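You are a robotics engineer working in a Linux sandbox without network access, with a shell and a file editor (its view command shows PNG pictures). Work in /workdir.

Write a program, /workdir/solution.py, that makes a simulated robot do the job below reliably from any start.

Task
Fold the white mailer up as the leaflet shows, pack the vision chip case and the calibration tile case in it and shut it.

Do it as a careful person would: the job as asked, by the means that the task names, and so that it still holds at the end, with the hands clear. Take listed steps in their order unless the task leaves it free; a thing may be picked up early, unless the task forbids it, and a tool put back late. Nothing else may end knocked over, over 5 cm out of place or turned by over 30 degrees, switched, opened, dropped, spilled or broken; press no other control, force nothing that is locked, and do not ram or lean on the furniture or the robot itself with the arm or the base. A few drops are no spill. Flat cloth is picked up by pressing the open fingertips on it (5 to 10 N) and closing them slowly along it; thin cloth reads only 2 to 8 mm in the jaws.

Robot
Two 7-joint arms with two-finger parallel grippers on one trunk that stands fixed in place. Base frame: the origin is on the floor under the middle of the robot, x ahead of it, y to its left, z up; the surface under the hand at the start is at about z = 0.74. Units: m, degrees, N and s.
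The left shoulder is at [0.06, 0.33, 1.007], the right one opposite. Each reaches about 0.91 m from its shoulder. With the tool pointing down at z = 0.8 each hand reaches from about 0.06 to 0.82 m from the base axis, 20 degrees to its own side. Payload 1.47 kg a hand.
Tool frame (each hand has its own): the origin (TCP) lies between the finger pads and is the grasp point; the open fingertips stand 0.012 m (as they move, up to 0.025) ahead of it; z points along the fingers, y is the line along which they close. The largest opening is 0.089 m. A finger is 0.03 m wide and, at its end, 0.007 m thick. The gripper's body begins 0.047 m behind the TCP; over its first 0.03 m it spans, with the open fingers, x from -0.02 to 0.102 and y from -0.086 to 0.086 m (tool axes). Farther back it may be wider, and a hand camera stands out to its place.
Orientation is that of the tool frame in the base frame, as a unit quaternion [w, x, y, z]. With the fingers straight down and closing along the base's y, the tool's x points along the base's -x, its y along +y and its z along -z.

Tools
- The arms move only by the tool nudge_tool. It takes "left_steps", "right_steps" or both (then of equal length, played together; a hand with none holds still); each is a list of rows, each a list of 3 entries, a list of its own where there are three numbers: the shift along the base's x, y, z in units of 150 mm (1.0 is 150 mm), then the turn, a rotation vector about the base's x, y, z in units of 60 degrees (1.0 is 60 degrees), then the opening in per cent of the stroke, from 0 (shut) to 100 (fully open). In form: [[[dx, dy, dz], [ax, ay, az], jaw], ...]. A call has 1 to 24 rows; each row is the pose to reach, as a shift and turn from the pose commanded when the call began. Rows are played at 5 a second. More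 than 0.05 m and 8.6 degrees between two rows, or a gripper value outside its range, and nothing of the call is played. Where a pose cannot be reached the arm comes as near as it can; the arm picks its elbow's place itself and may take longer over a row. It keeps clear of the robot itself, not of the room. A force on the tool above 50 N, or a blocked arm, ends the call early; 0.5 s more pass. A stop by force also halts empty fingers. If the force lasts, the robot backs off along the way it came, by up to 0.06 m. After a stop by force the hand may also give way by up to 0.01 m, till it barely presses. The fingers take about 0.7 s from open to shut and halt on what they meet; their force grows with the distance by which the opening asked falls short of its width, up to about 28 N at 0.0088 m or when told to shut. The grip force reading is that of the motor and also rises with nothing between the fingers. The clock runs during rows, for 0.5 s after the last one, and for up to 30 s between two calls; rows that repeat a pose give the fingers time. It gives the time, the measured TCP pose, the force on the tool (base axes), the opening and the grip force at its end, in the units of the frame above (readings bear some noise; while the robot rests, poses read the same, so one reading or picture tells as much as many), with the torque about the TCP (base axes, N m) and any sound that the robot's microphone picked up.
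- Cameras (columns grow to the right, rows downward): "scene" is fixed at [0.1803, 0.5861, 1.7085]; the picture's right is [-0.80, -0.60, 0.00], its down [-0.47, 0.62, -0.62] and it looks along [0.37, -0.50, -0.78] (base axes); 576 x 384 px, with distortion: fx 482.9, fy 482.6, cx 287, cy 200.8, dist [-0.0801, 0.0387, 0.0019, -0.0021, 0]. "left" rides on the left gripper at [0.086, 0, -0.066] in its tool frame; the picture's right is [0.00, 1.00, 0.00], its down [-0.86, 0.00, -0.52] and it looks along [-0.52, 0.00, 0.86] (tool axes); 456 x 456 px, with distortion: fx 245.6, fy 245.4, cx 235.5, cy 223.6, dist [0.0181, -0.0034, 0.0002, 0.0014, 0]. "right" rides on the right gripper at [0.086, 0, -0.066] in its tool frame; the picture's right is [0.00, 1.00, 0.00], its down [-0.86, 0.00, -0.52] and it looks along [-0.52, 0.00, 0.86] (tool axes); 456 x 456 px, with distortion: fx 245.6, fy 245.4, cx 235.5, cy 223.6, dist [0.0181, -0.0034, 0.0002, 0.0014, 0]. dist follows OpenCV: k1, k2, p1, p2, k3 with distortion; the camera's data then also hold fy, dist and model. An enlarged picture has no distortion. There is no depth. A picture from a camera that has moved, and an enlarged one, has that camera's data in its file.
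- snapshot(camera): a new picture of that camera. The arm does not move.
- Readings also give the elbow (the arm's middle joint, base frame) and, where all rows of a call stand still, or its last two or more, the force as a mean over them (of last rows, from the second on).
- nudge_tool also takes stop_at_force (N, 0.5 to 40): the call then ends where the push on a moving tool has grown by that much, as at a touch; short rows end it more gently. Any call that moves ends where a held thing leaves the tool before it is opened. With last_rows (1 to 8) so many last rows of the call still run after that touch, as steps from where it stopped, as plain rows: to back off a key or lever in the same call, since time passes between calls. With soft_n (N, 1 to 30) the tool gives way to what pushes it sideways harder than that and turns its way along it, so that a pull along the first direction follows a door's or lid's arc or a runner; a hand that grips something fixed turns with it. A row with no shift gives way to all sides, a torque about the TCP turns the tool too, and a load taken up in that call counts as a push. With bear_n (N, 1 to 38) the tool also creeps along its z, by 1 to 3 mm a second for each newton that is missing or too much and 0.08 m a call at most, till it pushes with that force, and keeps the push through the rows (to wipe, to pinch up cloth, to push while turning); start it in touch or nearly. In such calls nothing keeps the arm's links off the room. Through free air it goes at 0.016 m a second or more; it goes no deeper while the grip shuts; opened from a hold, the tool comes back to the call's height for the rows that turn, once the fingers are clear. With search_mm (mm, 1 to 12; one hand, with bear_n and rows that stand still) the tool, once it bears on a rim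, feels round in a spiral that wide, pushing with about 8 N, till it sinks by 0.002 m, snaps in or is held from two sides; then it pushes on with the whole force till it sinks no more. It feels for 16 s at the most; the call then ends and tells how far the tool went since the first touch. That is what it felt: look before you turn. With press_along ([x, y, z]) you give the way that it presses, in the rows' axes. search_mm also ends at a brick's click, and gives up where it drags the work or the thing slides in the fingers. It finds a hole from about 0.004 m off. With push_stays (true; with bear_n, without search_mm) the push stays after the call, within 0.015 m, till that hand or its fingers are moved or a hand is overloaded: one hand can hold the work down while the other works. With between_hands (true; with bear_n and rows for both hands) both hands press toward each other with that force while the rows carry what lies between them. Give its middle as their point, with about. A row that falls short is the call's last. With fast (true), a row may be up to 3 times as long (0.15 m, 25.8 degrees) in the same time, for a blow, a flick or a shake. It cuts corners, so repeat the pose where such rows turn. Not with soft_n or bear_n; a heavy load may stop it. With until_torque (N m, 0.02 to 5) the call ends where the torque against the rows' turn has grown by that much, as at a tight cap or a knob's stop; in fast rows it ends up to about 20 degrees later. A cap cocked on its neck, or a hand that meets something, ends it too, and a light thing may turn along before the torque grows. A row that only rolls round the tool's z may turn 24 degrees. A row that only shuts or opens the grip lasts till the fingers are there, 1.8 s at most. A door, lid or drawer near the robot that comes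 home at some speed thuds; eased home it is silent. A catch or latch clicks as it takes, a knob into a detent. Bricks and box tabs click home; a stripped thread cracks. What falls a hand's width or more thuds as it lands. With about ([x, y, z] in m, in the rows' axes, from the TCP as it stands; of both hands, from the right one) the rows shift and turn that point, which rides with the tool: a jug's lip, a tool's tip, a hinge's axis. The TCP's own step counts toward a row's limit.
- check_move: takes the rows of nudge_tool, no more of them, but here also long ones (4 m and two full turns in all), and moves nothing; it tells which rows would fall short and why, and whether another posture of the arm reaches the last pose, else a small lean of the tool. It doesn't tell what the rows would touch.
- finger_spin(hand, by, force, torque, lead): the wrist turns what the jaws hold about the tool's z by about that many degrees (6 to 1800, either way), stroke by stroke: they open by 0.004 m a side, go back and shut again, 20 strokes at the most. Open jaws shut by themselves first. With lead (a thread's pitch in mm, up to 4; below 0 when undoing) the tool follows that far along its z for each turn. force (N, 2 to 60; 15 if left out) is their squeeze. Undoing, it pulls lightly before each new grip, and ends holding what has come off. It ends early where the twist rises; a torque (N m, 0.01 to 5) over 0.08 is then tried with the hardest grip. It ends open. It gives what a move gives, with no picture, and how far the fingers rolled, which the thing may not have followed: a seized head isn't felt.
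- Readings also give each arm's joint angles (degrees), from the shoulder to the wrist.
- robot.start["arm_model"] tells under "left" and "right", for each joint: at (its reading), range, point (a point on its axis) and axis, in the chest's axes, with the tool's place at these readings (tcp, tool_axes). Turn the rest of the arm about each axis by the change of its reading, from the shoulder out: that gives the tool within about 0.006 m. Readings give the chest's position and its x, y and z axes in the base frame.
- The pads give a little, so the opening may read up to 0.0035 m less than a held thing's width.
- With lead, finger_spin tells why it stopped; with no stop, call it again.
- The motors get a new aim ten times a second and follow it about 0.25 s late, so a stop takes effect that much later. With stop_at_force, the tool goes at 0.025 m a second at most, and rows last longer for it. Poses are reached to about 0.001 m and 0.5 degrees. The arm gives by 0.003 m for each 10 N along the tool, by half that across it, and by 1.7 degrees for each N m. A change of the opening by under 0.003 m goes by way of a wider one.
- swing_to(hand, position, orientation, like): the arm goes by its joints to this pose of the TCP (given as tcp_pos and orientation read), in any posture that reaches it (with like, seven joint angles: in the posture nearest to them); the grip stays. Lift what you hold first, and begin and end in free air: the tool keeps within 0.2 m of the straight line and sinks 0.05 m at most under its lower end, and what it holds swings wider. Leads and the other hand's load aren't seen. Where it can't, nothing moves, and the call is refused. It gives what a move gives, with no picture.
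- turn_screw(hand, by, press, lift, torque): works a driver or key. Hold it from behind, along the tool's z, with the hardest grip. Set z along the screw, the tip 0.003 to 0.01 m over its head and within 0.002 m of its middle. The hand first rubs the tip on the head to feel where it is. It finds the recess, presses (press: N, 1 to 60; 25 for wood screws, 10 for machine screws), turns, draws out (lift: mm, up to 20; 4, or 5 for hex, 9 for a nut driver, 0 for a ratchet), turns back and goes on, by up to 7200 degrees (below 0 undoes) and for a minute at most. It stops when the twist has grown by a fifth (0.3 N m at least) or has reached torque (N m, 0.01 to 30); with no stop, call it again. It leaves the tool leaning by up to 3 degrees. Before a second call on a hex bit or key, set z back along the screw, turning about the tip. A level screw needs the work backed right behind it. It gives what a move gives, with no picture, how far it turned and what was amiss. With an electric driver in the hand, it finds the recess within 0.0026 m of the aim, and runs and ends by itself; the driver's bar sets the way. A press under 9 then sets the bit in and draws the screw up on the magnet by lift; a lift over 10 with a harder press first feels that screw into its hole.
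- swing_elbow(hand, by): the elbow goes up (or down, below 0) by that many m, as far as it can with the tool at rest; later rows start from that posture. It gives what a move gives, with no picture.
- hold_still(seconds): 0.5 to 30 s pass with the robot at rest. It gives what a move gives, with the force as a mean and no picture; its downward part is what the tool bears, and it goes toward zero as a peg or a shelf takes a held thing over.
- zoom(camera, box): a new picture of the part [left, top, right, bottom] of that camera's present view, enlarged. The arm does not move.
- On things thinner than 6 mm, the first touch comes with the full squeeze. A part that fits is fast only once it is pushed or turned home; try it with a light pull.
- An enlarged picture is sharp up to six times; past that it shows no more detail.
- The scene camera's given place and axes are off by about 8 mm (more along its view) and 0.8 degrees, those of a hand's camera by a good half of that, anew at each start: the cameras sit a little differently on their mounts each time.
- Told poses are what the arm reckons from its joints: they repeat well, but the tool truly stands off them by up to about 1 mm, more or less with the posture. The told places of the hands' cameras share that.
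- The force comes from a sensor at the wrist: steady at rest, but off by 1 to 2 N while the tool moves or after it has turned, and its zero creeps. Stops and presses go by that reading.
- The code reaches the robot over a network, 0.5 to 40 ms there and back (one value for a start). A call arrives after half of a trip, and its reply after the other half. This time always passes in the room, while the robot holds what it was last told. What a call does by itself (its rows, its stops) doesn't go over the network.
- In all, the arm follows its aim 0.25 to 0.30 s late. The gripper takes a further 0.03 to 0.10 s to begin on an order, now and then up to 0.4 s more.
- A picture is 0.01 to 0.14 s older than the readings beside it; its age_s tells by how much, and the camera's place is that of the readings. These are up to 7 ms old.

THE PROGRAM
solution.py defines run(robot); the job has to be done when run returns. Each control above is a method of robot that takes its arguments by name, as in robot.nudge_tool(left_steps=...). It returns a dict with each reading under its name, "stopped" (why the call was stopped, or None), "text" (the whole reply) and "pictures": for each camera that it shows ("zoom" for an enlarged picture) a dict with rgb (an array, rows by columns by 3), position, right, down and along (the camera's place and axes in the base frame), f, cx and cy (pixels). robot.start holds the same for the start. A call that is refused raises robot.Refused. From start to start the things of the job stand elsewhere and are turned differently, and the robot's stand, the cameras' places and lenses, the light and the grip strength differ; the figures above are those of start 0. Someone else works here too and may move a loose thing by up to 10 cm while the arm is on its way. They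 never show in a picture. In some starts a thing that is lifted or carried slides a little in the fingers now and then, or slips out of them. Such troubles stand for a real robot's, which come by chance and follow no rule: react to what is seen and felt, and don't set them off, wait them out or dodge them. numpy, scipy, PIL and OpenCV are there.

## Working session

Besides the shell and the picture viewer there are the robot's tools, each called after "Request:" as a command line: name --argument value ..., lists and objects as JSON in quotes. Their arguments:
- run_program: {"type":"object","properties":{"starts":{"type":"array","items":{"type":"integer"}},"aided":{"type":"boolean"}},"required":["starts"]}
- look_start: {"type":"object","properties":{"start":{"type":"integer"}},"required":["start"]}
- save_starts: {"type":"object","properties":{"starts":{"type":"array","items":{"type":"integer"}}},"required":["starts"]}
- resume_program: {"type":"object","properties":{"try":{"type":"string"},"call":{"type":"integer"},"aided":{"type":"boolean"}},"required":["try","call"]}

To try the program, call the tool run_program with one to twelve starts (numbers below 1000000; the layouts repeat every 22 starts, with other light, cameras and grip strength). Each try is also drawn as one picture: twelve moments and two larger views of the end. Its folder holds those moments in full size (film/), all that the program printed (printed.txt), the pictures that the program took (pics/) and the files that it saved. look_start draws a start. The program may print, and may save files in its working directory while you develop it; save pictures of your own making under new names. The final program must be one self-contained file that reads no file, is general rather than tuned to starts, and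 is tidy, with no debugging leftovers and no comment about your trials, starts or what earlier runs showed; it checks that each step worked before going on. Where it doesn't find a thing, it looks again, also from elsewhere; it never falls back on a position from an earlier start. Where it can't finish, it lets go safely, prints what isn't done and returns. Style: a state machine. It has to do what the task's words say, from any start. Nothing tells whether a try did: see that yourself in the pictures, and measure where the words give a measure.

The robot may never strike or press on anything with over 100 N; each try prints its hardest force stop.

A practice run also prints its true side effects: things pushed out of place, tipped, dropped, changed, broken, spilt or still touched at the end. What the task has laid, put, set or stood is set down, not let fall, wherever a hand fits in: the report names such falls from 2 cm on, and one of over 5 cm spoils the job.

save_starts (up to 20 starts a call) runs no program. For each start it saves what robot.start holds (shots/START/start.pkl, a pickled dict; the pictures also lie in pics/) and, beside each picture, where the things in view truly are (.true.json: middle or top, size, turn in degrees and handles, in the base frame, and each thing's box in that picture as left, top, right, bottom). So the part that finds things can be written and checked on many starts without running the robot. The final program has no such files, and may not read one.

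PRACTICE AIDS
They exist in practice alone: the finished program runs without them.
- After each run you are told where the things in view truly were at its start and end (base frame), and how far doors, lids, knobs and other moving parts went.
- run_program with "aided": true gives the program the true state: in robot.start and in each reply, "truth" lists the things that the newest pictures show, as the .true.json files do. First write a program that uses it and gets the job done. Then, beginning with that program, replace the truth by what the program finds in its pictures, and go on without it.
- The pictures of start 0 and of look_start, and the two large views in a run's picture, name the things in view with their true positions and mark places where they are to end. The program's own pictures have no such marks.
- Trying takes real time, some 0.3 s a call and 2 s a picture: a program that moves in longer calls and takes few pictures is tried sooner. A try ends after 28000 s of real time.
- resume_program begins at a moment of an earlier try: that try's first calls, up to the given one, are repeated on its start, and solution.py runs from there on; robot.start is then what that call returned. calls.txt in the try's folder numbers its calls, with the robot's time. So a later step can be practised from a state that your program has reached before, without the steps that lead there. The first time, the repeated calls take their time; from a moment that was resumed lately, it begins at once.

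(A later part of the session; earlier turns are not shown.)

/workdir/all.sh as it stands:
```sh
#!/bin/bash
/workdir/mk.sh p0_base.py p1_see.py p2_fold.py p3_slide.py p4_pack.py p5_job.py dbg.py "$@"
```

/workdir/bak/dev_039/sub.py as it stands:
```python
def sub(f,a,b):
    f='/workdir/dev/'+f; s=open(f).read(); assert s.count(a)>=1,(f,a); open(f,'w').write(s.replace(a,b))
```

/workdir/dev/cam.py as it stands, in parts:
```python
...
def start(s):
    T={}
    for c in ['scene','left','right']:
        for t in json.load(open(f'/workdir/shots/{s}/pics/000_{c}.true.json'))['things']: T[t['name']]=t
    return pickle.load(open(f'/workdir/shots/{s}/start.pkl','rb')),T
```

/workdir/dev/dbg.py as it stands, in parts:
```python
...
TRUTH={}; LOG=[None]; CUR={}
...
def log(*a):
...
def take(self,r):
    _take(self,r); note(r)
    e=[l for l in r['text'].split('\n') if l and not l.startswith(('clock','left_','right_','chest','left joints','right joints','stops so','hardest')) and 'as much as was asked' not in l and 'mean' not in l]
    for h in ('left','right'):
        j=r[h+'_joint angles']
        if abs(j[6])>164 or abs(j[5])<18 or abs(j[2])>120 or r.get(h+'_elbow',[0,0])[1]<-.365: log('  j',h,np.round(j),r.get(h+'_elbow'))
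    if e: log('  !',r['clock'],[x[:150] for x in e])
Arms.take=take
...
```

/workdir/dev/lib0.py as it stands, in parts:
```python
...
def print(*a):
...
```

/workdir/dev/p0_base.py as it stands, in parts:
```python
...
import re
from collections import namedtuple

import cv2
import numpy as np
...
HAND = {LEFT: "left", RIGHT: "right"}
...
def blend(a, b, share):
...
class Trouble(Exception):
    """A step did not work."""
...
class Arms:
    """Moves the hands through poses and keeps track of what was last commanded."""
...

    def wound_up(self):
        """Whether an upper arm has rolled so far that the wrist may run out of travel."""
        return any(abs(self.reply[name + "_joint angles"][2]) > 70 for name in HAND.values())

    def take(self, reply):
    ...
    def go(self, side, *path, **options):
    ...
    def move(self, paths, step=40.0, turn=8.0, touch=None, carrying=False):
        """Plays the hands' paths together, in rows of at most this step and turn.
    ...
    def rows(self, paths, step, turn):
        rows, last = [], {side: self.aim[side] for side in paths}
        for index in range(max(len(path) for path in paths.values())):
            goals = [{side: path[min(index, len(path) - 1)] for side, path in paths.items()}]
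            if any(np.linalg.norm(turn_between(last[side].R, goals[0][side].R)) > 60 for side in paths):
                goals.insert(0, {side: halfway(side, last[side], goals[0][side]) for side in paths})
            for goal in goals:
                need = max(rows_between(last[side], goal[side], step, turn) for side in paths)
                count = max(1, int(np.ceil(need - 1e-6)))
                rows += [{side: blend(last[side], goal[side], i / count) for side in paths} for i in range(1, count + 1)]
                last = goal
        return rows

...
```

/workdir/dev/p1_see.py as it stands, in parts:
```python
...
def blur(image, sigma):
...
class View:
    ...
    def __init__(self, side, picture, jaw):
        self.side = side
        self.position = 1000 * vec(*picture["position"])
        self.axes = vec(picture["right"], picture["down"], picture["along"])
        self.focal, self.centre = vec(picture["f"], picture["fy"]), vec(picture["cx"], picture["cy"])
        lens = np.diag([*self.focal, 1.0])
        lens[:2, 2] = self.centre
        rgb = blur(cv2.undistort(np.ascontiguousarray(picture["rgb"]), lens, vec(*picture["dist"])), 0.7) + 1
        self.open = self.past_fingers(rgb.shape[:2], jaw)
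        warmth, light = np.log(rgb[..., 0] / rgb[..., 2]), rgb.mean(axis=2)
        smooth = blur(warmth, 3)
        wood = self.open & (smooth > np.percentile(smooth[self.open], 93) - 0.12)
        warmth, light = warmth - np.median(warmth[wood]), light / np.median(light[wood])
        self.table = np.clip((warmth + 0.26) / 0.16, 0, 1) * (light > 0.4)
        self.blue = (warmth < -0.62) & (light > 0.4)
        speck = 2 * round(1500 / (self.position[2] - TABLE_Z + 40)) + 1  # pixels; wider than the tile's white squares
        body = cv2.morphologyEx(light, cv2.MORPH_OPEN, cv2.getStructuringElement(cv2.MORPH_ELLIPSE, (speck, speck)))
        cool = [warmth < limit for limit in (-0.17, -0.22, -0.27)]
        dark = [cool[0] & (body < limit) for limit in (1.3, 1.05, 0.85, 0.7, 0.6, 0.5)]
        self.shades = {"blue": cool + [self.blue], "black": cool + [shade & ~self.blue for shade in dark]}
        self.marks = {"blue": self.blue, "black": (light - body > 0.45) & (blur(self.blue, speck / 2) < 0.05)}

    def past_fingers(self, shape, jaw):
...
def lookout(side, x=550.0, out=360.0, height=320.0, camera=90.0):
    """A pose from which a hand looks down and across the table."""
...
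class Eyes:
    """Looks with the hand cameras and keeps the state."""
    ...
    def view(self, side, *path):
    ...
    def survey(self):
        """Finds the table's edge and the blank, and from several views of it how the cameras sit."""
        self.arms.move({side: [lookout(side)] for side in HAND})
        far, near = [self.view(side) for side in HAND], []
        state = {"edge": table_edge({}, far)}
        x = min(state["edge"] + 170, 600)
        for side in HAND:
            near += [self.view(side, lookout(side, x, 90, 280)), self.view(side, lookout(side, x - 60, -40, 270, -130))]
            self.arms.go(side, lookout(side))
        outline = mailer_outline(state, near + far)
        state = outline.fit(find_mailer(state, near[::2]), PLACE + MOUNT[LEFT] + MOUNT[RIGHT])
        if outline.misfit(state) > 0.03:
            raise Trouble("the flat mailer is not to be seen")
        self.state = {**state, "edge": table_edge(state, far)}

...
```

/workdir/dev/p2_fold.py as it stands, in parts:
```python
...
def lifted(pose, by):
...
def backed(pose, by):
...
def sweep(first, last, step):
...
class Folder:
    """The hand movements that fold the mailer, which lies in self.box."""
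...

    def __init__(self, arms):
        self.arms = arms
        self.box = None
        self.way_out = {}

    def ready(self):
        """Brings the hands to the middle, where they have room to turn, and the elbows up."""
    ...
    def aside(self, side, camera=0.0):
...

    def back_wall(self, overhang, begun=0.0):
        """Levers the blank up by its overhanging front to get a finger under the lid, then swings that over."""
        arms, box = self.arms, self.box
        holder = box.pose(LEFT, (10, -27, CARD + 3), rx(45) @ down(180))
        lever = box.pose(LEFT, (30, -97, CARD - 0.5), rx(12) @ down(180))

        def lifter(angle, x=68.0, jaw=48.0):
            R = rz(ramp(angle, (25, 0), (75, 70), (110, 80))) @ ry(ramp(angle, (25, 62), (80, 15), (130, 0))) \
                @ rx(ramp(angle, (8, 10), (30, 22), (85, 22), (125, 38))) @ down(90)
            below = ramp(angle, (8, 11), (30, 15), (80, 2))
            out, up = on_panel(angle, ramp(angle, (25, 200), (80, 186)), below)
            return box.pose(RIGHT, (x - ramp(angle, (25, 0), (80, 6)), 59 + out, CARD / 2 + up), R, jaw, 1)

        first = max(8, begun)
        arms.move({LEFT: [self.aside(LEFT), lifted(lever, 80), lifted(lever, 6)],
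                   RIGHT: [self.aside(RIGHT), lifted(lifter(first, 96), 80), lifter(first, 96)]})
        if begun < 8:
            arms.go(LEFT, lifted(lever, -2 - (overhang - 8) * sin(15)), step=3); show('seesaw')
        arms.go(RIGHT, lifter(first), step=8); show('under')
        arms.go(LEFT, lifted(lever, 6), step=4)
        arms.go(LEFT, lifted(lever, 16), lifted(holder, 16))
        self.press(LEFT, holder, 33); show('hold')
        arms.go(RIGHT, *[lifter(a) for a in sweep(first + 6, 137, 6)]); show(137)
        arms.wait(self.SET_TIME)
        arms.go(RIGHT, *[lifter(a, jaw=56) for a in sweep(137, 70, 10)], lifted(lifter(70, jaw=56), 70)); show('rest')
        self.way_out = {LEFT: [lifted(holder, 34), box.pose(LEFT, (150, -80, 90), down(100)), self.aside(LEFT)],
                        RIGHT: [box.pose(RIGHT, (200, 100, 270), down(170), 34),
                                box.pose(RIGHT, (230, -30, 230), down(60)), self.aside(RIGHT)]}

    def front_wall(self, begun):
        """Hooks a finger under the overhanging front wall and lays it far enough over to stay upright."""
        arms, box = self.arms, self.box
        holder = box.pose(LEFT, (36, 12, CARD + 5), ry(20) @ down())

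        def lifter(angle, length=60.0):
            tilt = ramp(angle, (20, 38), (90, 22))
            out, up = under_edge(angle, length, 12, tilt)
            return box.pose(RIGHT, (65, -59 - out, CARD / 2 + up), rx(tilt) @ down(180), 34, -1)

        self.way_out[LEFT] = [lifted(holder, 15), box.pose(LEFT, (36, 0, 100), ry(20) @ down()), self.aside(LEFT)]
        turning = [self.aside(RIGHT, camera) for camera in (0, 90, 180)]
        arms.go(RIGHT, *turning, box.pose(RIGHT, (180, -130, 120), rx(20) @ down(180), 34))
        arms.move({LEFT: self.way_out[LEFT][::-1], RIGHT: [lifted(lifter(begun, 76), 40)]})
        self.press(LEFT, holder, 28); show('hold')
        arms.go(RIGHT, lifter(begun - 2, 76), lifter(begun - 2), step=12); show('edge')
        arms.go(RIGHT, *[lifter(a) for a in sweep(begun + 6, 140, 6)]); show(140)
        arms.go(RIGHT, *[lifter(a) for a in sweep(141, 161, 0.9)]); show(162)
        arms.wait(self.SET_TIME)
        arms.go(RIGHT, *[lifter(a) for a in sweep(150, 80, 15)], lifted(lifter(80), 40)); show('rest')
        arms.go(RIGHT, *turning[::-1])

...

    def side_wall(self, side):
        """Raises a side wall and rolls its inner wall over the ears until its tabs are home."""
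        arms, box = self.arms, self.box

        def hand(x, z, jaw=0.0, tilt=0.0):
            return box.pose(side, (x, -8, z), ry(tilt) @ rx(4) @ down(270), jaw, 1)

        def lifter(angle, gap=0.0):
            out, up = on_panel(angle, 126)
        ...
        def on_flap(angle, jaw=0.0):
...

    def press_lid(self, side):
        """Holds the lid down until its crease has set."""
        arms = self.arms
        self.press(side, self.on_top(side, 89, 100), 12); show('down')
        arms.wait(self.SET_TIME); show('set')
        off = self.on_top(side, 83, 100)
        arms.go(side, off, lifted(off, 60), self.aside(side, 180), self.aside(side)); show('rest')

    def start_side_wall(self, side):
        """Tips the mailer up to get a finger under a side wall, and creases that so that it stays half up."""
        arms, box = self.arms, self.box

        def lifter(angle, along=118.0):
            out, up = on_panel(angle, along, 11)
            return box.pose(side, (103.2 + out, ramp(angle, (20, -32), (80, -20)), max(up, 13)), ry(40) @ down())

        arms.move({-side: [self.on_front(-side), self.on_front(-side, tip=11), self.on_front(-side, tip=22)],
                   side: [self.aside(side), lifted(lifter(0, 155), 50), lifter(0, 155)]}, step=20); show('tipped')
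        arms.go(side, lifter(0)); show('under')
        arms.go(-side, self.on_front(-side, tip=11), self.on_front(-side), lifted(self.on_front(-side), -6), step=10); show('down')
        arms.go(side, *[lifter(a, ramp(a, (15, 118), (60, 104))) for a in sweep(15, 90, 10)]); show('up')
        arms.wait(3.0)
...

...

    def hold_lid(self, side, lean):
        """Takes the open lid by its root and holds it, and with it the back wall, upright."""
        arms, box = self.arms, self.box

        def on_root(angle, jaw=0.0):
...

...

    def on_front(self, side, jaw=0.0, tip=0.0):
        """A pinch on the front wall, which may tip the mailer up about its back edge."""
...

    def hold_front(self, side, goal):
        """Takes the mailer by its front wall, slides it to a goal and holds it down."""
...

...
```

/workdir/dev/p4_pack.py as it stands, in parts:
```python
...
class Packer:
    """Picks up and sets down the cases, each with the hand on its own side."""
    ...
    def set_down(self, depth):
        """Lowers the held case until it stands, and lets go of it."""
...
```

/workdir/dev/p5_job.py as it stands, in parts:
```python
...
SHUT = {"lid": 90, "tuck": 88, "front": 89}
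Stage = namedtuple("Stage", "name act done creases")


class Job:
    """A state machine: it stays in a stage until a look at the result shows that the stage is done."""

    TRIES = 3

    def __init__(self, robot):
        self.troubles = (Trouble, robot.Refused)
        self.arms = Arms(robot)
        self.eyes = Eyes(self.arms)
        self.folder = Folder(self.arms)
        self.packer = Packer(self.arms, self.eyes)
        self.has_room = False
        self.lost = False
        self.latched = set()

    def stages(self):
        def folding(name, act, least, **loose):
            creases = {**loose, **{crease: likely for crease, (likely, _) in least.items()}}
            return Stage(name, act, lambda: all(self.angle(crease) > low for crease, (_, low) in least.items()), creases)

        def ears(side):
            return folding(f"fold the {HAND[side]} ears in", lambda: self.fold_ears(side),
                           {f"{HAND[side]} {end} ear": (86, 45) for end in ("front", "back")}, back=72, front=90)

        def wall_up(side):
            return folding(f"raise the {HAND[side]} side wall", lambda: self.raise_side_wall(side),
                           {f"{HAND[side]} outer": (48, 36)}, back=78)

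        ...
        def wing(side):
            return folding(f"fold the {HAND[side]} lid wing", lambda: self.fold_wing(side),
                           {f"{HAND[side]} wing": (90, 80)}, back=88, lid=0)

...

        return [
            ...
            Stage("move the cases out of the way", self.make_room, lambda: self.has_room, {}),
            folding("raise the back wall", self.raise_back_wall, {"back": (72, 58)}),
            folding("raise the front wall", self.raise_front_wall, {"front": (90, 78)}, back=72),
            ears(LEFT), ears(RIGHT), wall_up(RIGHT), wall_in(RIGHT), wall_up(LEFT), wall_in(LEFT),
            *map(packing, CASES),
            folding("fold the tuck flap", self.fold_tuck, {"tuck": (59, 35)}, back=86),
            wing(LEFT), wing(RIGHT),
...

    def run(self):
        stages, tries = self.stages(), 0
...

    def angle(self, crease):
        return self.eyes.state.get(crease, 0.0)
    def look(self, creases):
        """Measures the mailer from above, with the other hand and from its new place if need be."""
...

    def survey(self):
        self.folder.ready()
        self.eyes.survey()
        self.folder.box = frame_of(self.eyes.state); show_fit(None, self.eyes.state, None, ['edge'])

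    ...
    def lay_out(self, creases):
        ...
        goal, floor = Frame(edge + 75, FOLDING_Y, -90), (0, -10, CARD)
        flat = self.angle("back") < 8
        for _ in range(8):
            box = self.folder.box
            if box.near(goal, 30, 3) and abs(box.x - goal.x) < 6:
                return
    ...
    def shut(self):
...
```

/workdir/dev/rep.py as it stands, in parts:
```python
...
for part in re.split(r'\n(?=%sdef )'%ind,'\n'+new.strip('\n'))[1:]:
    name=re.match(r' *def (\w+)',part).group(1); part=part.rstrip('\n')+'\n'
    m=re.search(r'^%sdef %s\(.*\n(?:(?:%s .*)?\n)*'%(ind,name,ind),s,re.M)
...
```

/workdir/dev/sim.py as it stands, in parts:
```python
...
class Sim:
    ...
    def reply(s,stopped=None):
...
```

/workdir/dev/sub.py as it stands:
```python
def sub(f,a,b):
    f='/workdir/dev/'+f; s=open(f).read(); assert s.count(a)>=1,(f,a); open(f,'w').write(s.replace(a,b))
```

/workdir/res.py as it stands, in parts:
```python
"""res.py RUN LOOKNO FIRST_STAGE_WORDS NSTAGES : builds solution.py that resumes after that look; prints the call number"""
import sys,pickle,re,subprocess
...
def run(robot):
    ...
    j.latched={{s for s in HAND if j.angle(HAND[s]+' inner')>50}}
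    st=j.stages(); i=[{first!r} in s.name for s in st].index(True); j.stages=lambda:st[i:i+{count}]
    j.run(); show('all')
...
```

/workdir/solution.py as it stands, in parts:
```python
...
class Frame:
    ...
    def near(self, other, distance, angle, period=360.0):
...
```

```bash
cd /workdir; cp -r dev bak/dev_046
python3 /tmp/v4.py '039*/case*' '040*/case*' '046*/case*' > /tmp/before.txt 2>&1 &
cp -r dev /tmp/dev_old; sleep 8
python3 - <<'E'
exec(open('/workdir/dev/sub.py').read())
sub('p1_see.py','''        cool = [warmth < limit for limit in (-0.17, -0.22, -0.27)]
        dark = [cool[0] & (body < limit) for limit in (1.3, 1.05, 0.85, 0.7, 0.6, 0.5)]
        self.shades = {"blue": cool + [self.blue], "black": cool + [shade & ~self.blue for shade in dark]}
        self.marks = {"blue": self.blue, "black": (light - body > 0.45) & (blur(self.blue, speck / 2) < 0.05)}
''','''        squares = (light - body > 0.45) & (blur(self.blue, speck / 2) < 0.05)
        chequer = blur(squares, speck / 3) > 0.2
        cool = [warmth < limit for limit in (-0.17, -0.22, -0.27)]
        dark = [cool[0] & ~self.blue & (body < limit) for limit in (1.3, 1.05, 0.85, 0.7, 0.6, 0.5)]
        self.shades = {"blue": cool + [self.blue], "black": cool + dark + [shade | chequer for shade in dark[2:]]}
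        self.marks = {"blue": self.blue, "black": squares}
''')
E
python3 /tmp/v4.py '039*/case*' '040*/case*' '046*/case*' > /tmp/after.txt 2>&1; wait; wc -l /tmp/before.txt; diff /tmp/before.txt /tmp/after.txt | grep "^[<>]" | head -80; echo; grep black /tmp/after.txt | awk '{print $3}' | sort | uniq -c
```

```text
219 /tmp/before.txt
<  case23 black mis0.04 [488.1 -21.1 2.2] err [-0.9 -6.1 2.2]
>  case23 black mis0.03 [487.8 -20.7 2.4] err [-1.2 -5.7 2.4]
<  case4 black mis0.05 [680 -302 43.4] err [-5 1 0.4]
>  case4 black mis0.04 [681 -302.9 44] err [-4 0.1 1]
<  case22 black mis0.05 [564 -332.3 43.7] err [-5 0.7 0.7]
<  case24 black mis0.17 [490.9 -11.9 174.4] err [-0.1 3.1 -5.6]
>  case22 black mis0.05 [564.5 -332.9 44.1] err [-4.5 0.1 1.1]
>  case24 black mis0.04 [490.9 -16.1 -179.7] err [-0.1 -1.1 0.3]
<  case20 black mis0.04 [656.6 -390.9 48.5] err [-3.4 -1.9 1.5]
<  case22 black mis0.04 [498.6 -16.4 177.9] err [-4.4 -2.4 -1.1]
>  case20 black mis0.04 [656.6 -391 48.5] err [-3.4 -2 1.5]
>  case22 black mis0.04 [498.4 -15.8 180] err [-4.6 -1.8 1]
<  case21 black mis0.05 [726.9 -322.5 111.9] err [0.9 -1.5 -0.1]
>  case21 black mis0.04 [727 -322.5 112] err [1 -1.5 0]
<  case4 black mis0.07 [595.3 -227.1 63.2] err [-0.7 1.9 0.2]
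>  case4 black mis0.07 [595.5 -227.3 64] err [-0.5 1.7 1]
<  case21 black mis0.08 [619.5 -333.5 63.6] err [0.5 1.5 0.6]
<  case23 black mis0.03 [515.1 -20.2 1.4] err [1.1 -4.2 1.4]
>  case21 black mis0.08 [619.6 -333.6 64] err [0.6 1.4 1]
>  case23 black mis0.03 [515.5 -20.3 0.4] err [1.5 -4.3 0.4]
<  case4 black mis0.08 [684.1 -289.9 25.4] err [-0.9 1.1 1.4]
>  case4 black mis0.08 [684.3 -289.6 24.7] err [-0.7 1.4 0.7]
<  case22 black mis0.05 [566.6 -334.1 48.3] err [-1.4 -0.1 0.3]
<  case24 black mis0.27
>  case22 black mis0.05 [566.6 -334.2 48.5] err [-1.4 -0.2 0.5]
>  case24 black mis0.04 [494.6 -20.1 179] err [-1.4 -4.1 -0]
<  case5 black mis0.07 [661 -278.6 47.6] err [-2 -0.6 0.6]
>  case5 black mis0.07 [662.8 -279.6 48.9] err [-0.2 -1.6 1.9]
<  case21 black mis0.04 [617.2 -335.1 83.6] err [1.2 -2.1 0.6]
<  case23 black mis0.03 [504.4 -16.2 2] err [-1.6 -2.2 1]
>  case21 black mis0.04 [617.2 -335.2 83.5] err [1.2 -2.2 0.5]
>  case23 black mis0.03 [504.4 -15.7 -0.1] err [-1.6 -1.7 -1.1]
<  case20 black mis0.07 [645 -394 97.1] err [-1 -3 0.1]
>  case20 black mis0.06 [645 -394 97.1] err [-1 -3 0.1]
<  case20 black mis0.07 [503.9 -505.1 48.2] err [-1.1 -1.1 -0.8]
>  case20 black mis0.06 [505.1 -504.7 49.4] err [0.1 -0.7 0.4]
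<  case5 black mis0.08 [656.6 -229.4 52.7] err [-1.4 0.6 -0.3]
>  case5 black mis0.06 [657.1 -228.6 53.1] err [-0.9 1.4 0.1]
<  case20 black mis0.05 [516.2 -332.8 52.6] err [-1.8 2.2 -0.4]
>  case20 black mis0.05 [516.6 -333.1 53.3] err [-1.4 1.9 0.3]
<  case20 black mis0.10 [662.1 -324.3 34.8] err [-0.9 0.7 0.8]
>  case20 black mis0.08 [663.6 -325.2 33.2] err [0.6 -0.2 -0.8]
<  case5 black mis0.09 [598.3 -290.5 26.5] err [3.3 -2.5 -1.5]
>  case5 black mis0.05 [598.2 -289.5 27.4] err [3.2 -1.5 -0.6]
<  case22 black mis0.09 [616.5 -335.8 26.9] err [2.5 0.2 0.9]
>  case22 black mis0.06 [616.5 -336.2 27.3] err [2.5 -0.2 1.3]
<  case24 black mis0.04 [568.4 -340.5 61] err [0.4 -0.5 -0]
<  case26 black mis0.06 [497.6 -19.3 178.4] err [0.6 -3.3 -1.6]
>  case24 black mis0.04 [568.4 -340.5 60.8] err [0.4 -0.5 -0.2]
>  case26 black mis0.03 [496.8 -18.9 179.7] err [-0.2 -2.9 -0.3]

      4 mis0.01
     13 mis0.02
     31 mis0.03
     33 mis0.04
     16 mis0.05
     10 mis0.06
      4 mis0.07
      5 mis0.08
```

```bash
cd /workdir; python3 - <<'E'
import re
exec(open('/workdir/dev/sub.py').read())
# ---- reorder Folder's methods
src=open('/workdir/dev/p2_fold.py').read()
head,body=src.split('    def __init__(self, arms):\n',1)
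parts=re.split(r'(?m)^(?=    def )','    def __init__(self, arms):\n'+body)
M={re.match(r'    def (\w+)',p).group(1):p.rstrip('\n')+'\n\n' for p in parts if p.strip()}
order=['__init__','ready','aside','press','pinch','let_go','retreat','# Holds, which last until let_go','on_front','on_lid','hold_front','hold_lid','back_up',
       '# Folds, in the order of the leaflet','back_wall','front_wall','ear','start_side_wall','side_wall','tuck','wing','on_top','lead_in','press_lid']
assert set(M)=={o for o in order if o[0]!='#'}
open('/workdir/dev/p2_fold.py','w').write(head+''.join('    '+o+'\n\n' if o[0]=='#' else M[o] for o in order)+'\n')
s=open('/workdir/dev/p3_slide.py').read().lstrip('\n'); open('/workdir/dev/p3_slide.py','w').write(s)

sub('p0_base.py','from collections import namedtuple\n','from collections import namedtuple\nfrom enum import Enum\n')
sub('p0_base.py','''        """Whether an upper arm has rolled so far that the wrist may run out of travel."""
        return any(abs(self.reply[name + "_joint angles"][2]) > 70 for name in HAND.values())
''','''        """Whether an upper arm has rolled, so that its elbow leans out into the room or toward the other arm."""
        return any(abs(self.reply[name + "_joint angles"][2]) > 15 for name in HAND.values())
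''')
sub('p0_base.py','def wound_up(self):','def elbow_leans(self):')
sub('p1_see.py','''    def survey(self):
        """Finds the table's edge and the blank, and from several views of it how the cameras sit."""
        self.arms.move({side: [lookout(side)] for side in HAND})
''','''    def survey(self, ahead):
        """Finds the table's edge, the blank and how the cameras sit, from views that are shifted ahead by so much."""
        self.arms.move({side: [lookout(side, 550 + ahead)] for side in HAND})
''')
sub('p1_see.py','x = min(state["edge"] + 170, 600)\n','x = min(state["edge"] + 170, 600) + ahead\n')
sub('p1_see.py','''            near += [self.view(side, lookout(side, x, 90, 280)), self.view(side, lookout(side, x - 60, -40, 270, -130))]
''','''            near += [self.view(side, lookout(side, *spot)) for spot in ((x, 90, 280), (x - 60, -40, 270, -130))]
''')
s=open('/workdir/dev/p5_job.py').read()
a=s.index('class Job:'); b=s.index('    def stages(self):'); c=s.index('    def run(self):'); d=s.index('    def angle(self, crease):')
new='''class Job:
    """A state machine that takes the stages in turn and leaves each only when a check shows that it is done.

    WORK     -> CHECK, or BACK_OFF on trouble
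    BACK_OFF -> CHECK
    CHECK    -> WORK on the next stage, PARK after the last one, or RETRY
    RETRY    -> WORK, CHECK while the mailer is not found, or PARK when the tries are used up
    PARK     -> END
    """

    TRIES = 4

    def __init__(self, robot):
        self.troubles = (Trouble, robot.Refused)
        self.arms = Arms(robot)
        self.eyes = Eyes(self.arms)
        self.folder = Folder(self.arms)
        self.packer = Packer(self.arms, self.eyes)
        self.todo, self.tries = self.stages(), 0
        self.has_room = False
        self.lost = False
        self.latched = set()

'''+s[b:c]+'''    # The states

    def run(self):
        handlers = {State.WORK: self.work, State.BACK_OFF: self.back_off, State.CHECK: self.check,
                    State.RETRY: self.retry, State.PARK: self.park}
        state = State.WORK
        while state is not State.END:
            state = handlers[state]()

    def work(self):
        log('==', self.todo[0].name, *[np.round(self.arms.reply[h + '_joint angles'][2]) for h in HAND.values()])
        worked = self.attempt(self.raise_elbows, self.todo[0].act, self.folder.let_go)
        return State.CHECK if worked else State.BACK_OFF

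    def back_off(self):
        if self.packer.held:
            self.attempt(lambda: self.packer.set_down(100))
        for _ in range(2):
            if self.attempt(self.folder.retreat):
                break
        return State.CHECK

    def check(self):
        if not self.attempt(self.inspect):
            return State.RETRY
        self.todo, self.tries = self.todo[1:], 0
        return State.WORK if self.todo else State.PARK

    def retry(self):
        self.tries += 1
        if self.tries == self.TRIES:
            return State.PARK
        return State.CHECK if self.lost else State.WORK

    def park(self):
        self.attempt(lambda: self.arms.move({side: [lookout(side, 500, 330)] for side in HAND}))
        if self.todo:
            print("Not done: " + "; ".join(stage.name for stage in self.todo) + ".")
        else:
            print("The mailer is folded, packed and shut.")
        return State.END

    # What the states and stages share

    def attempt(self, *actions):
        try:
            for action in actions:
                action()
        except self.troubles as trouble:
            print(f"Trying to {self.todo[0].name if self.todo else 'clear the hands'}: {trouble}"); log('TROUBLE', trouble)
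            return False
        return True

    def raise_elbows(self):
        if self.arms.elbow_leans():
            self.folder.ready()

    def inspect(self):
        stage = self.todo[0]
        if stage.creases:
            self.look(stage.creases)
        if not stage.done():
            raise Trouble("it is not done yet")

'''
s=s[:a]+new+s[d:]
s=s.replace('''Stage = namedtuple("Stage", "name act done creases")
''','''Stage = namedtuple("Stage", "name act done creases")  # creases: those to measure afterward, with their likely angles
State = Enum("State", "WORK BACK_OFF CHECK RETRY PARK END")
''')
s=s.replace('''    def survey(self):
        self.folder.ready()
        self.eyes.survey()
''','''    # The stages

    def survey(self):
        self.folder.ready()
        self.eyes.survey((0, 40, -40)[self.tries % 3])
''')
open('/workdir/dev/p5_job.py','w').write(s)
sub('dbg.py','''    if e: log(''','''    if LOG[0]!=1: open('joints.txt','a').write(repr((r['clock'],CUR['job'].todo[0].name if 'job' in CUR and CUR['job'].todo else '',r['left_joint angles'],r['right_joint angles'],r.get('right_elbow')))+'\\n')
    if e: log(''')
s=open('/workdir/res.py').read().replace("j.stages=lambda:st[i:i+{count}]","j.todo=st[i:i+{count}]"); open('/workdir/res.py','w').write(s)
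E
cat > final.py <<'E'
"""builds the clean solution.py"""
import re,subprocess
src=''.join(open('/workdir/dev/'+f).read() for f in 'p0_base.py p1_see.py p2_fold.py p3_slide.py p4_pack.py p5_job.py'.split())
src=re.sub(r'(?m)^ *(show|show_fit|show_case|log)\(.*\n','',src)
src=re.sub(r'(?m); (show|show_fit|show_case|log)\(.*$','',src)
src=re.sub(r'(?m); CUR\[.*$','',src)
open('/workdir/solution.py','w').write(src.rstrip('\n')+'\n')
assert not re.search(r'\b(show|show_fit|show_case)\(|[^.]log\(|CUR|TRUTH|truth',src)
compile(src,'solution.py','exec')
print(len(src.splitlines()),'lines'); print(*[f'{i+1}: {l}' for i,l in enumerate(src.splitlines()) if len(l)>120],sep='\n')
subprocess.run('python3 -m pyflakes solution.py; python3 -m pycodestyle --max-line-length=120 solution.py; date',shell=True,cwd='/workdir')
E
python3 final.py; cat /tmp/j.py; grep -n "wound_up\|unwind" dev/p*.py
```

```text
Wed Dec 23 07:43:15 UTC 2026
1340 lines
245:                 rows += [{side: blend(last[side], goal[side], i / count) for side in paths} for i in range(1, count + 1)]
495:         blobs = cv2.findContours(np.uint8(blur(shade & view.open, 1.5) > 0.5), cv2.RETR_LIST, cv2.CHAIN_APPROX_SIMPLE)[0]
693:         self.way_out[side] = [self.on_front(side), self.on_front(side, 30), backed(self.on_front(side, 30), 75), self.aside(side)]
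694:         self.arms.move({side: [self.on_front(side), lifted(self.on_front(side), -6)], -side: [self.aside(-side)]}, step=10)
800:         arms.go(side, *[lifter(a, 104) for a in sweep(80, 40, 15)], lifter(38, 150), lifted(lifter(38, 150), 60), self.aside(side))
849:         arms.go(side, *[on_flap(a) for a in sweep(114, 60, 8)], on_flap(60, 30), backed(on_flap(60, 30), 120), self.aside(side))
1093:             return Stage(name, act, lambda: all(self.angle(crease) > low for crease, (_, low) in least.items()), creases)
exec(open('/workdir/dev/loc.py').read())
L={15:(440,18,-93,317,(693,212,-129),(658,-230,-127)),18:(666,-4,129,465,(657,337,-90),(827,-324,167)),8:(570,41,-92,446,(654,415,53),(701,-238,135)),13:(614,-94,119,358,(743,283,0),(454,-493,20))}[int(sys.argv[1])]
import os; os.chdir("/workdir/runs/loc"); LOG[0]=2
T0=time.time(); r=SIM.Sim(x=L[0],y=L[1],yaw=L[2],edge=L[3],cases={c.name:(c.size,p) for c,p in zip(CASES,L[4:])})
if len(sys.argv)<3: show=lambda *a:None
try: run(r)
finally: end(r)
python3.13: No module named pyflakes
python3.13: No module named pycodestyle
```

```bash
cd /workdir; python3 - <<'E'
exec(open('/workdir/dev/sub.py').read())
sub('p0_base.py','''                count = max(1, int(np.ceil(need - 1e-6)))
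                rows += [{side: blend(last[side], goal[side], i / count) for side in paths} for i in range(1, count + 1)]
''','''                shares = np.linspace(0, 1, max(1, int(np.ceil(need - 1e-6))) + 1)[1:]
                rows += [{side: blend(last[side], goal[side], share) for side in paths} for share in shares]
''')
sub('p1_see.py','''        blobs = cv2.findContours(np.uint8(blur(shade & view.open, 1.5) > 0.5), cv2.RETR_LIST, cv2.CHAIN_APPROX_SIMPLE)[0]
        for hull in map(cv2.convexHull, blobs):
''','''        blobs = np.uint8(blur(shade & view.open, 1.5) > 0.5)
        for hull in map(cv2.convexHull, cv2.findContours(blobs, cv2.RETR_LIST, cv2.CHAIN_APPROX_SIMPLE)[0]):
''')
sub('p2_fold.py','''        self.way_out[side] = [self.on_front(side), self.on_front(side, 30), backed(self.on_front(side, 30), 75), self.aside(side)]
        self.arms.move({side: [self.on_front(side), lifted(self.on_front(side), -6)], -side: [self.aside(-side)]}, step=10)''','''        holding, opened = self.on_front(side), self.on_front(side, 30)
        self.way_out[side] = [holding, opened, backed(opened, 75), self.aside(side)]
        self.arms.move({side: [holding, lifted(holding, -6)], -side: [self.aside(-side)]}, step=10)''')
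sub('p2_fold.py','''        arms.go(side, *[lifter(a, 104) for a in sweep(80, 40, 15)], lifter(38, 150), lifted(lifter(38, 150), 60), self.aside(side))''','''        clear = lifter(38, 150)
        arms.go(side, *[lifter(a, 104) for a in sweep(80, 40, 15)], clear, lifted(clear, 60), self.aside(side))''')
sub('p2_fold.py','''        arms.go(side, *[on_flap(a) for a in sweep(114, 60, 8)], on_flap(60, 30), backed(on_flap(60, 30), 120), self.aside(side))''','''        opened = on_flap(60, 30)
        arms.go(side, *[on_flap(a) for a in sweep(114, 60, 8)], opened, backed(opened, 120), self.aside(side))''')
sub('p5_job.py','''        def folding(name, act, least, **loose):
            creases = {**loose, **{crease: likely for crease, (likely, _) in least.items()}}
            return Stage(name, act, lambda: all(self.angle(crease) > low for crease, (_, low) in least.items()), creases)
''','''        def folding(name, act, folded, likely, least, **loose):
            return Stage(name, act, lambda: min(map(self.angle, folded)) > least,
                         {**loose, **dict.fromkeys(folded, likely)})
''')
sub('p5_job.py','''{f"{HAND[side]} {end} ear": (86, 45) for end in ("front", "back")}, back=72''','''[f"{HAND[side]} {end} ear" for end in ("front", "back")], 86, 45, back=72''')
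sub('p5_job.py','''{f"{HAND[side]} outer": (48, 36)}''','''[f"{HAND[side]} outer"], 48, 36''')
sub('p5_job.py','''{f"{HAND[side]} wing": (90, 80)}''','''[f"{HAND[side]} wing"], 90, 80''')
sub('p5_job.py','''{"back": (72, 58)}''','''["back"], 72, 58''')
sub('p5_job.py','''{"front": (90, 78)}''','''["front"], 90, 78''')
sub('p5_job.py','''{"tuck": (59, 35)}''','''["tuck"], 59, 35''')
import pickle
for s in range(20):
    d=pickle.load(open(f'/workdir/shots/{s}/start.pkl','rb')); print(s,d['right_tcp_pos'],d['right_elbow'],[round(a) for a in d['right_joint angles']],d['left_tcp_pos'])
E
python3 final.py 2>/dev/null; ./all.sh; timeout 550 python3 /tmp/j.py 8 2>&1 | cut -c1-160 | grep -v "^ j \| press" | tail -50
```

```text
0 [0.4227, -0.1892, 1.0448] [0.0839, -0.4492, 1.2791] [82, -30, -49, 121, -22, 80, -138] [0.3327, 0.6234, 1.0822]
1 [0.4446, -0.1291, 1.0167] [0.074, -0.339, 1.3041] [47, -9, -18, 118, -3, 70, -150] [0.363, 0.2875, 1.0817]
2 [0.431, -0.1685, 1.0169] [0.089, -0.4222, 1.288] [83, -24, -51, 123, -19, 74, -140] [0.4511, 0.256, 1.021]
3 [0.4604, -0.6563, 1.0211] [0.299, -0.2751, 1.1762] [25, 57, -103, 95, 56, 98, 104] [0.4517, 0.2853, 1.0011]
4 [0.4198, -0.1951, 1.0699] [0.08, -0.4499, 1.279] [81, -30, -47, 118, -22, 84, -139] [0.4548, 0.6621, 1.0812]
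5 [0.477, -0.2295, 0.9762] [0.094, -0.3997, 1.2939] [80, -17, -61, 124, -17, 66, -153] [0.4318, 0.1664, 1.0215]
6 [0.3853, -0.2565, 1.072] [0.0441, -0.5019, 1.249] [73, -43, -41, 125, -26, 90, -140] [0.3777, 0.5739, 1.0736]
7 [0.2552, -0.5498, 1.0221] [-0.0371, -0.2379, 1.2729] [-45, -37, -3, 140, -2, 76, 133] [0.4467, 0.1213, 1.0453]
8 [0.435, -0.1582, 1.0636] [0.094, -0.4141, 1.2901] [86, -22, -50, 114, -18, 81, -140] [0.4465, 0.292, 0.9939]
9 [0.4289, -0.1733, 1.08] [0.0891, -0.428, 1.287] [84, -26, -48, 113, -19, 84, -140] [0.3863, 0.2547, 1.0824]
10 [0.4094, -0.2159, 1.0547] [0.07, -0.4719, 1.268] [79, -35, -46, 123, -24, 84, -139] [0.4468, 0.1185, 1.0133]
11 [0.2756, -0.5288, 0.9979] [-0.0329, -0.2372, 1.2741] [-44, -36, 1, 144, 1, 73, 136] [0.3511, 0.605, 1.0061]
12 [0.2785, -0.5258, 1.0538] [-0.027, -0.2289, 1.2729] [-48, -37, 4, 135, 2, 82, 135] [0.4508, 0.2246, 1.0575]
13 [0.414, -0.2068, 1.0281] [0.0741, -0.4651, 1.2721] [79, -33, -48, 126, -24, 79, -138] [0.4893, 0.6164, 1.015]
14 [0.4949, -0.3416, 0.9893] [0.0882, -0.465, 1.2711] [81, -29, -71, 120, -29, 73, -158] [0.4506, 0.1045, 1.0246]
15 [0.4263, -0.1823, 1.0225] [0.0851, -0.438, 1.2831] [82, -27, -50, 123, -21, 76, -139] [0.3493, 0.6069, 1.0644]
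16 [0.5323, -0.2283, 0.9914] [0.1599, -0.4338, 1.2669] [-68, 28, 92, 109, -29, 74, -146] [0.581, 0.2682, 0.9756]
17 [0.438, -0.1488, 1.0621] [0.0961, -0.4051, 1.2931] [86, -21, -51, 113, -16, 80, -140] [0.536, 0.3406, 0.9769]
18 [0.2748, -0.5303, 1.0791] [-0.0253, -0.2322, 1.2751] [-48, -36, 3, 130, 2, 86, 135] [0.417, 0.202, 1.0523]
19 [0.5576, -0.2766, 1.0003] [0.1771, -0.4679, 1.2429] [113, -37, -88, 104, -37, 80, -147] [0.3687, 0.1314, 1.0801]
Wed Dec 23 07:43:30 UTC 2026
1343 lines

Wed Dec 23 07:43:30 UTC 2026
 case4 black mis0.01 [700.8 -237.6 134.9] err [-0.2 0.4 -0.1]
== raise the back wall -11.0 -11.0
 look5 98.5 [522.6 21.2 -88.2] err [-0.4 0 -0.1] mis0.001
 look6 152.5 [517 26.7 -86.8] err [0.3 0.1 -0.1] mis0.003 back=76/76
== raise the front wall -6.0 2.0
Trying to raise the front wall: a finger came down on something
TROUBLE a finger came down on something
 look7 172.1 [522.2 24.4 -84.2] err [0.6 0.2 -0.1] mis0.001 back=68/68 front=10/-0
Trying to raise the front wall: it is not done yet
TROUBLE it is not done yet
== raise the front wall -2.0 0.0
 look8 191.1 [526.8 18.1 -91] err [0.3 0.1 -0.1] mis0.003 back=71/72
 look9 237.4 [533.3 17.8 -87.7] err [0.4 0 -0.1] mis0.002 back=72/72 front=91/94
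 look10 253.5 [535.5 19.9 -90.2] err [0.6 0.1 0] mis0.003 back=74/74 front=86/90
== fold the left ears in -8.0 100.0
 look11 295.8 [534.8 19.9 -90.1] err [0 -0.1 0] mis0.001 back=73/74 front=87/90 lfe=66/82 lbe=77/87
== fold the right ears in -9.0 -4.0
 look12 332.9 [534.4 20.4 -90] err [-0.1 0 0] mis0.001 back=73/74 front=86/90 rfe=81/82 rbe=75/87
== raise the right side wall -10.0 -13.0
 look13 361.6 [534.7 20.2 -90] err [0 0.2 -0.1] mis0.001 back=73/74 ro=47/48
== roll the right inner wall in -8.0 9.0
 ! 395.8 [heard: a click]
 look14 418.0 [533.4 20 -91.2] err [-2.3 0.5 -0.2] mis0.006 back=89/90 ro=88/90
== raise the left side wall 4.0 -8.0
 look15 446.7 [533 19.8 -90.3] err [-1.8 0.5 -0.2] mis0.005 back=83/84 lo=48/48
== roll the left inner wall in 0.0 -4.0
 ! 475.9 [heard: a click]
 look16 493.8 [532.8 19.5 -90.1] err [-2.3 -0.2 -0] mis0.008 back=83/84 lo=88/89
== pack the vision chip case -6.0 -6.0
 case17 blue mis0.01 [654 414 52.9] err [0 -1 -0.1]
 case18 blue mis0.00 [654.2 414.9 52.9] err [0.2 -0.1 -0.1]
 look19 533.0 [532.5 19.6 -90.2] err [-2.6 -0.1 -0.1] mis0.008 back=83/84
 case20 blue mis0.01 [536.4 54.7 179.4] err [-0.4 0.8 -0.5]
== pack the calibration tile case -6.0 -6.0
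 case21 black mis0.00 [622.5 -334.6 135.2] err [0.5 0.8 0.2]
 case22 black mis0.01 [621.9 -335.1 135.1] err [-0.1 0.3 0.1]
 look23 572.0 [532.6 19.5 -90.1] err [-2.6 -0.2 0] mis0.008 back=83/84
 case24 black mis0.01 [537.3 -15 179.8] err [0 -0.6 0]
== fold the tuck flap -8.0 -5.0
 look25 604.6 [531.3 150.2 -90.1] err [-3.4 -0.2 -0] mis0.011 back=86/88 tuck=64/58
== fold the left lid wing 3.0 -2.0
 look26 645.2 [532 150.2 -89.9] err [-3 -0.3 0.2] mis0.008 back=86/86 lid=-1/-0 lw=91/94
== fold the right lid wing -10.0 2.0
 look27 685.6 [531.9 150.7 -89.7] err [-3.2 -0.2 0.1] mis0.005 back=88/88 lid=-1/-0 rw=91/93
== shut the lid -10.0 -11.0
 look28 739.6 [534.6 147.4 -90.4] err [-0.1 -0.7 0.3] mis0.009 lid=92/92 tuck=88/87 front=81/84
 look29 744.6 [534.4 148.5 -90.6] err [-0.4 0.4 0.1] mis0.007 lid=93/92 tuck=88/87 front=81/84
The mailer is folded, packed and shut.
hits {(left palm, tuck): (132.0, 4.7), (left box, left wing): (156.7, 40.4), (left palm, left wing): (181.2, 5.8)} real 144
{left: (([-56., -20., -17., 53., -112., 17., -166]), ([38., 68., 43., 147., 100., 109., 131])), right: (([-106., -57., -55., 55., -95., 7., -158]), ([82., 78., 
```

```bash
cd /workdir; python3 - <<'E'
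exec(open('/workdir/dev/sub.py').read())
sub('p5_job.py','''        flat = self.angle("back") < 8
''','''        flat = self.angle("back") < 8
        askew, off = (3, 6) if flat else (6, 12)
''')
sub('p5_job.py','if box.near(goal, 30, 3) and abs(box.x - goal.x) < 6:','if box.near(goal, 30, askew) and abs(box.x - goal.x) < off:')
E
./all.sh
```

```text
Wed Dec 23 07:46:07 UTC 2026
```

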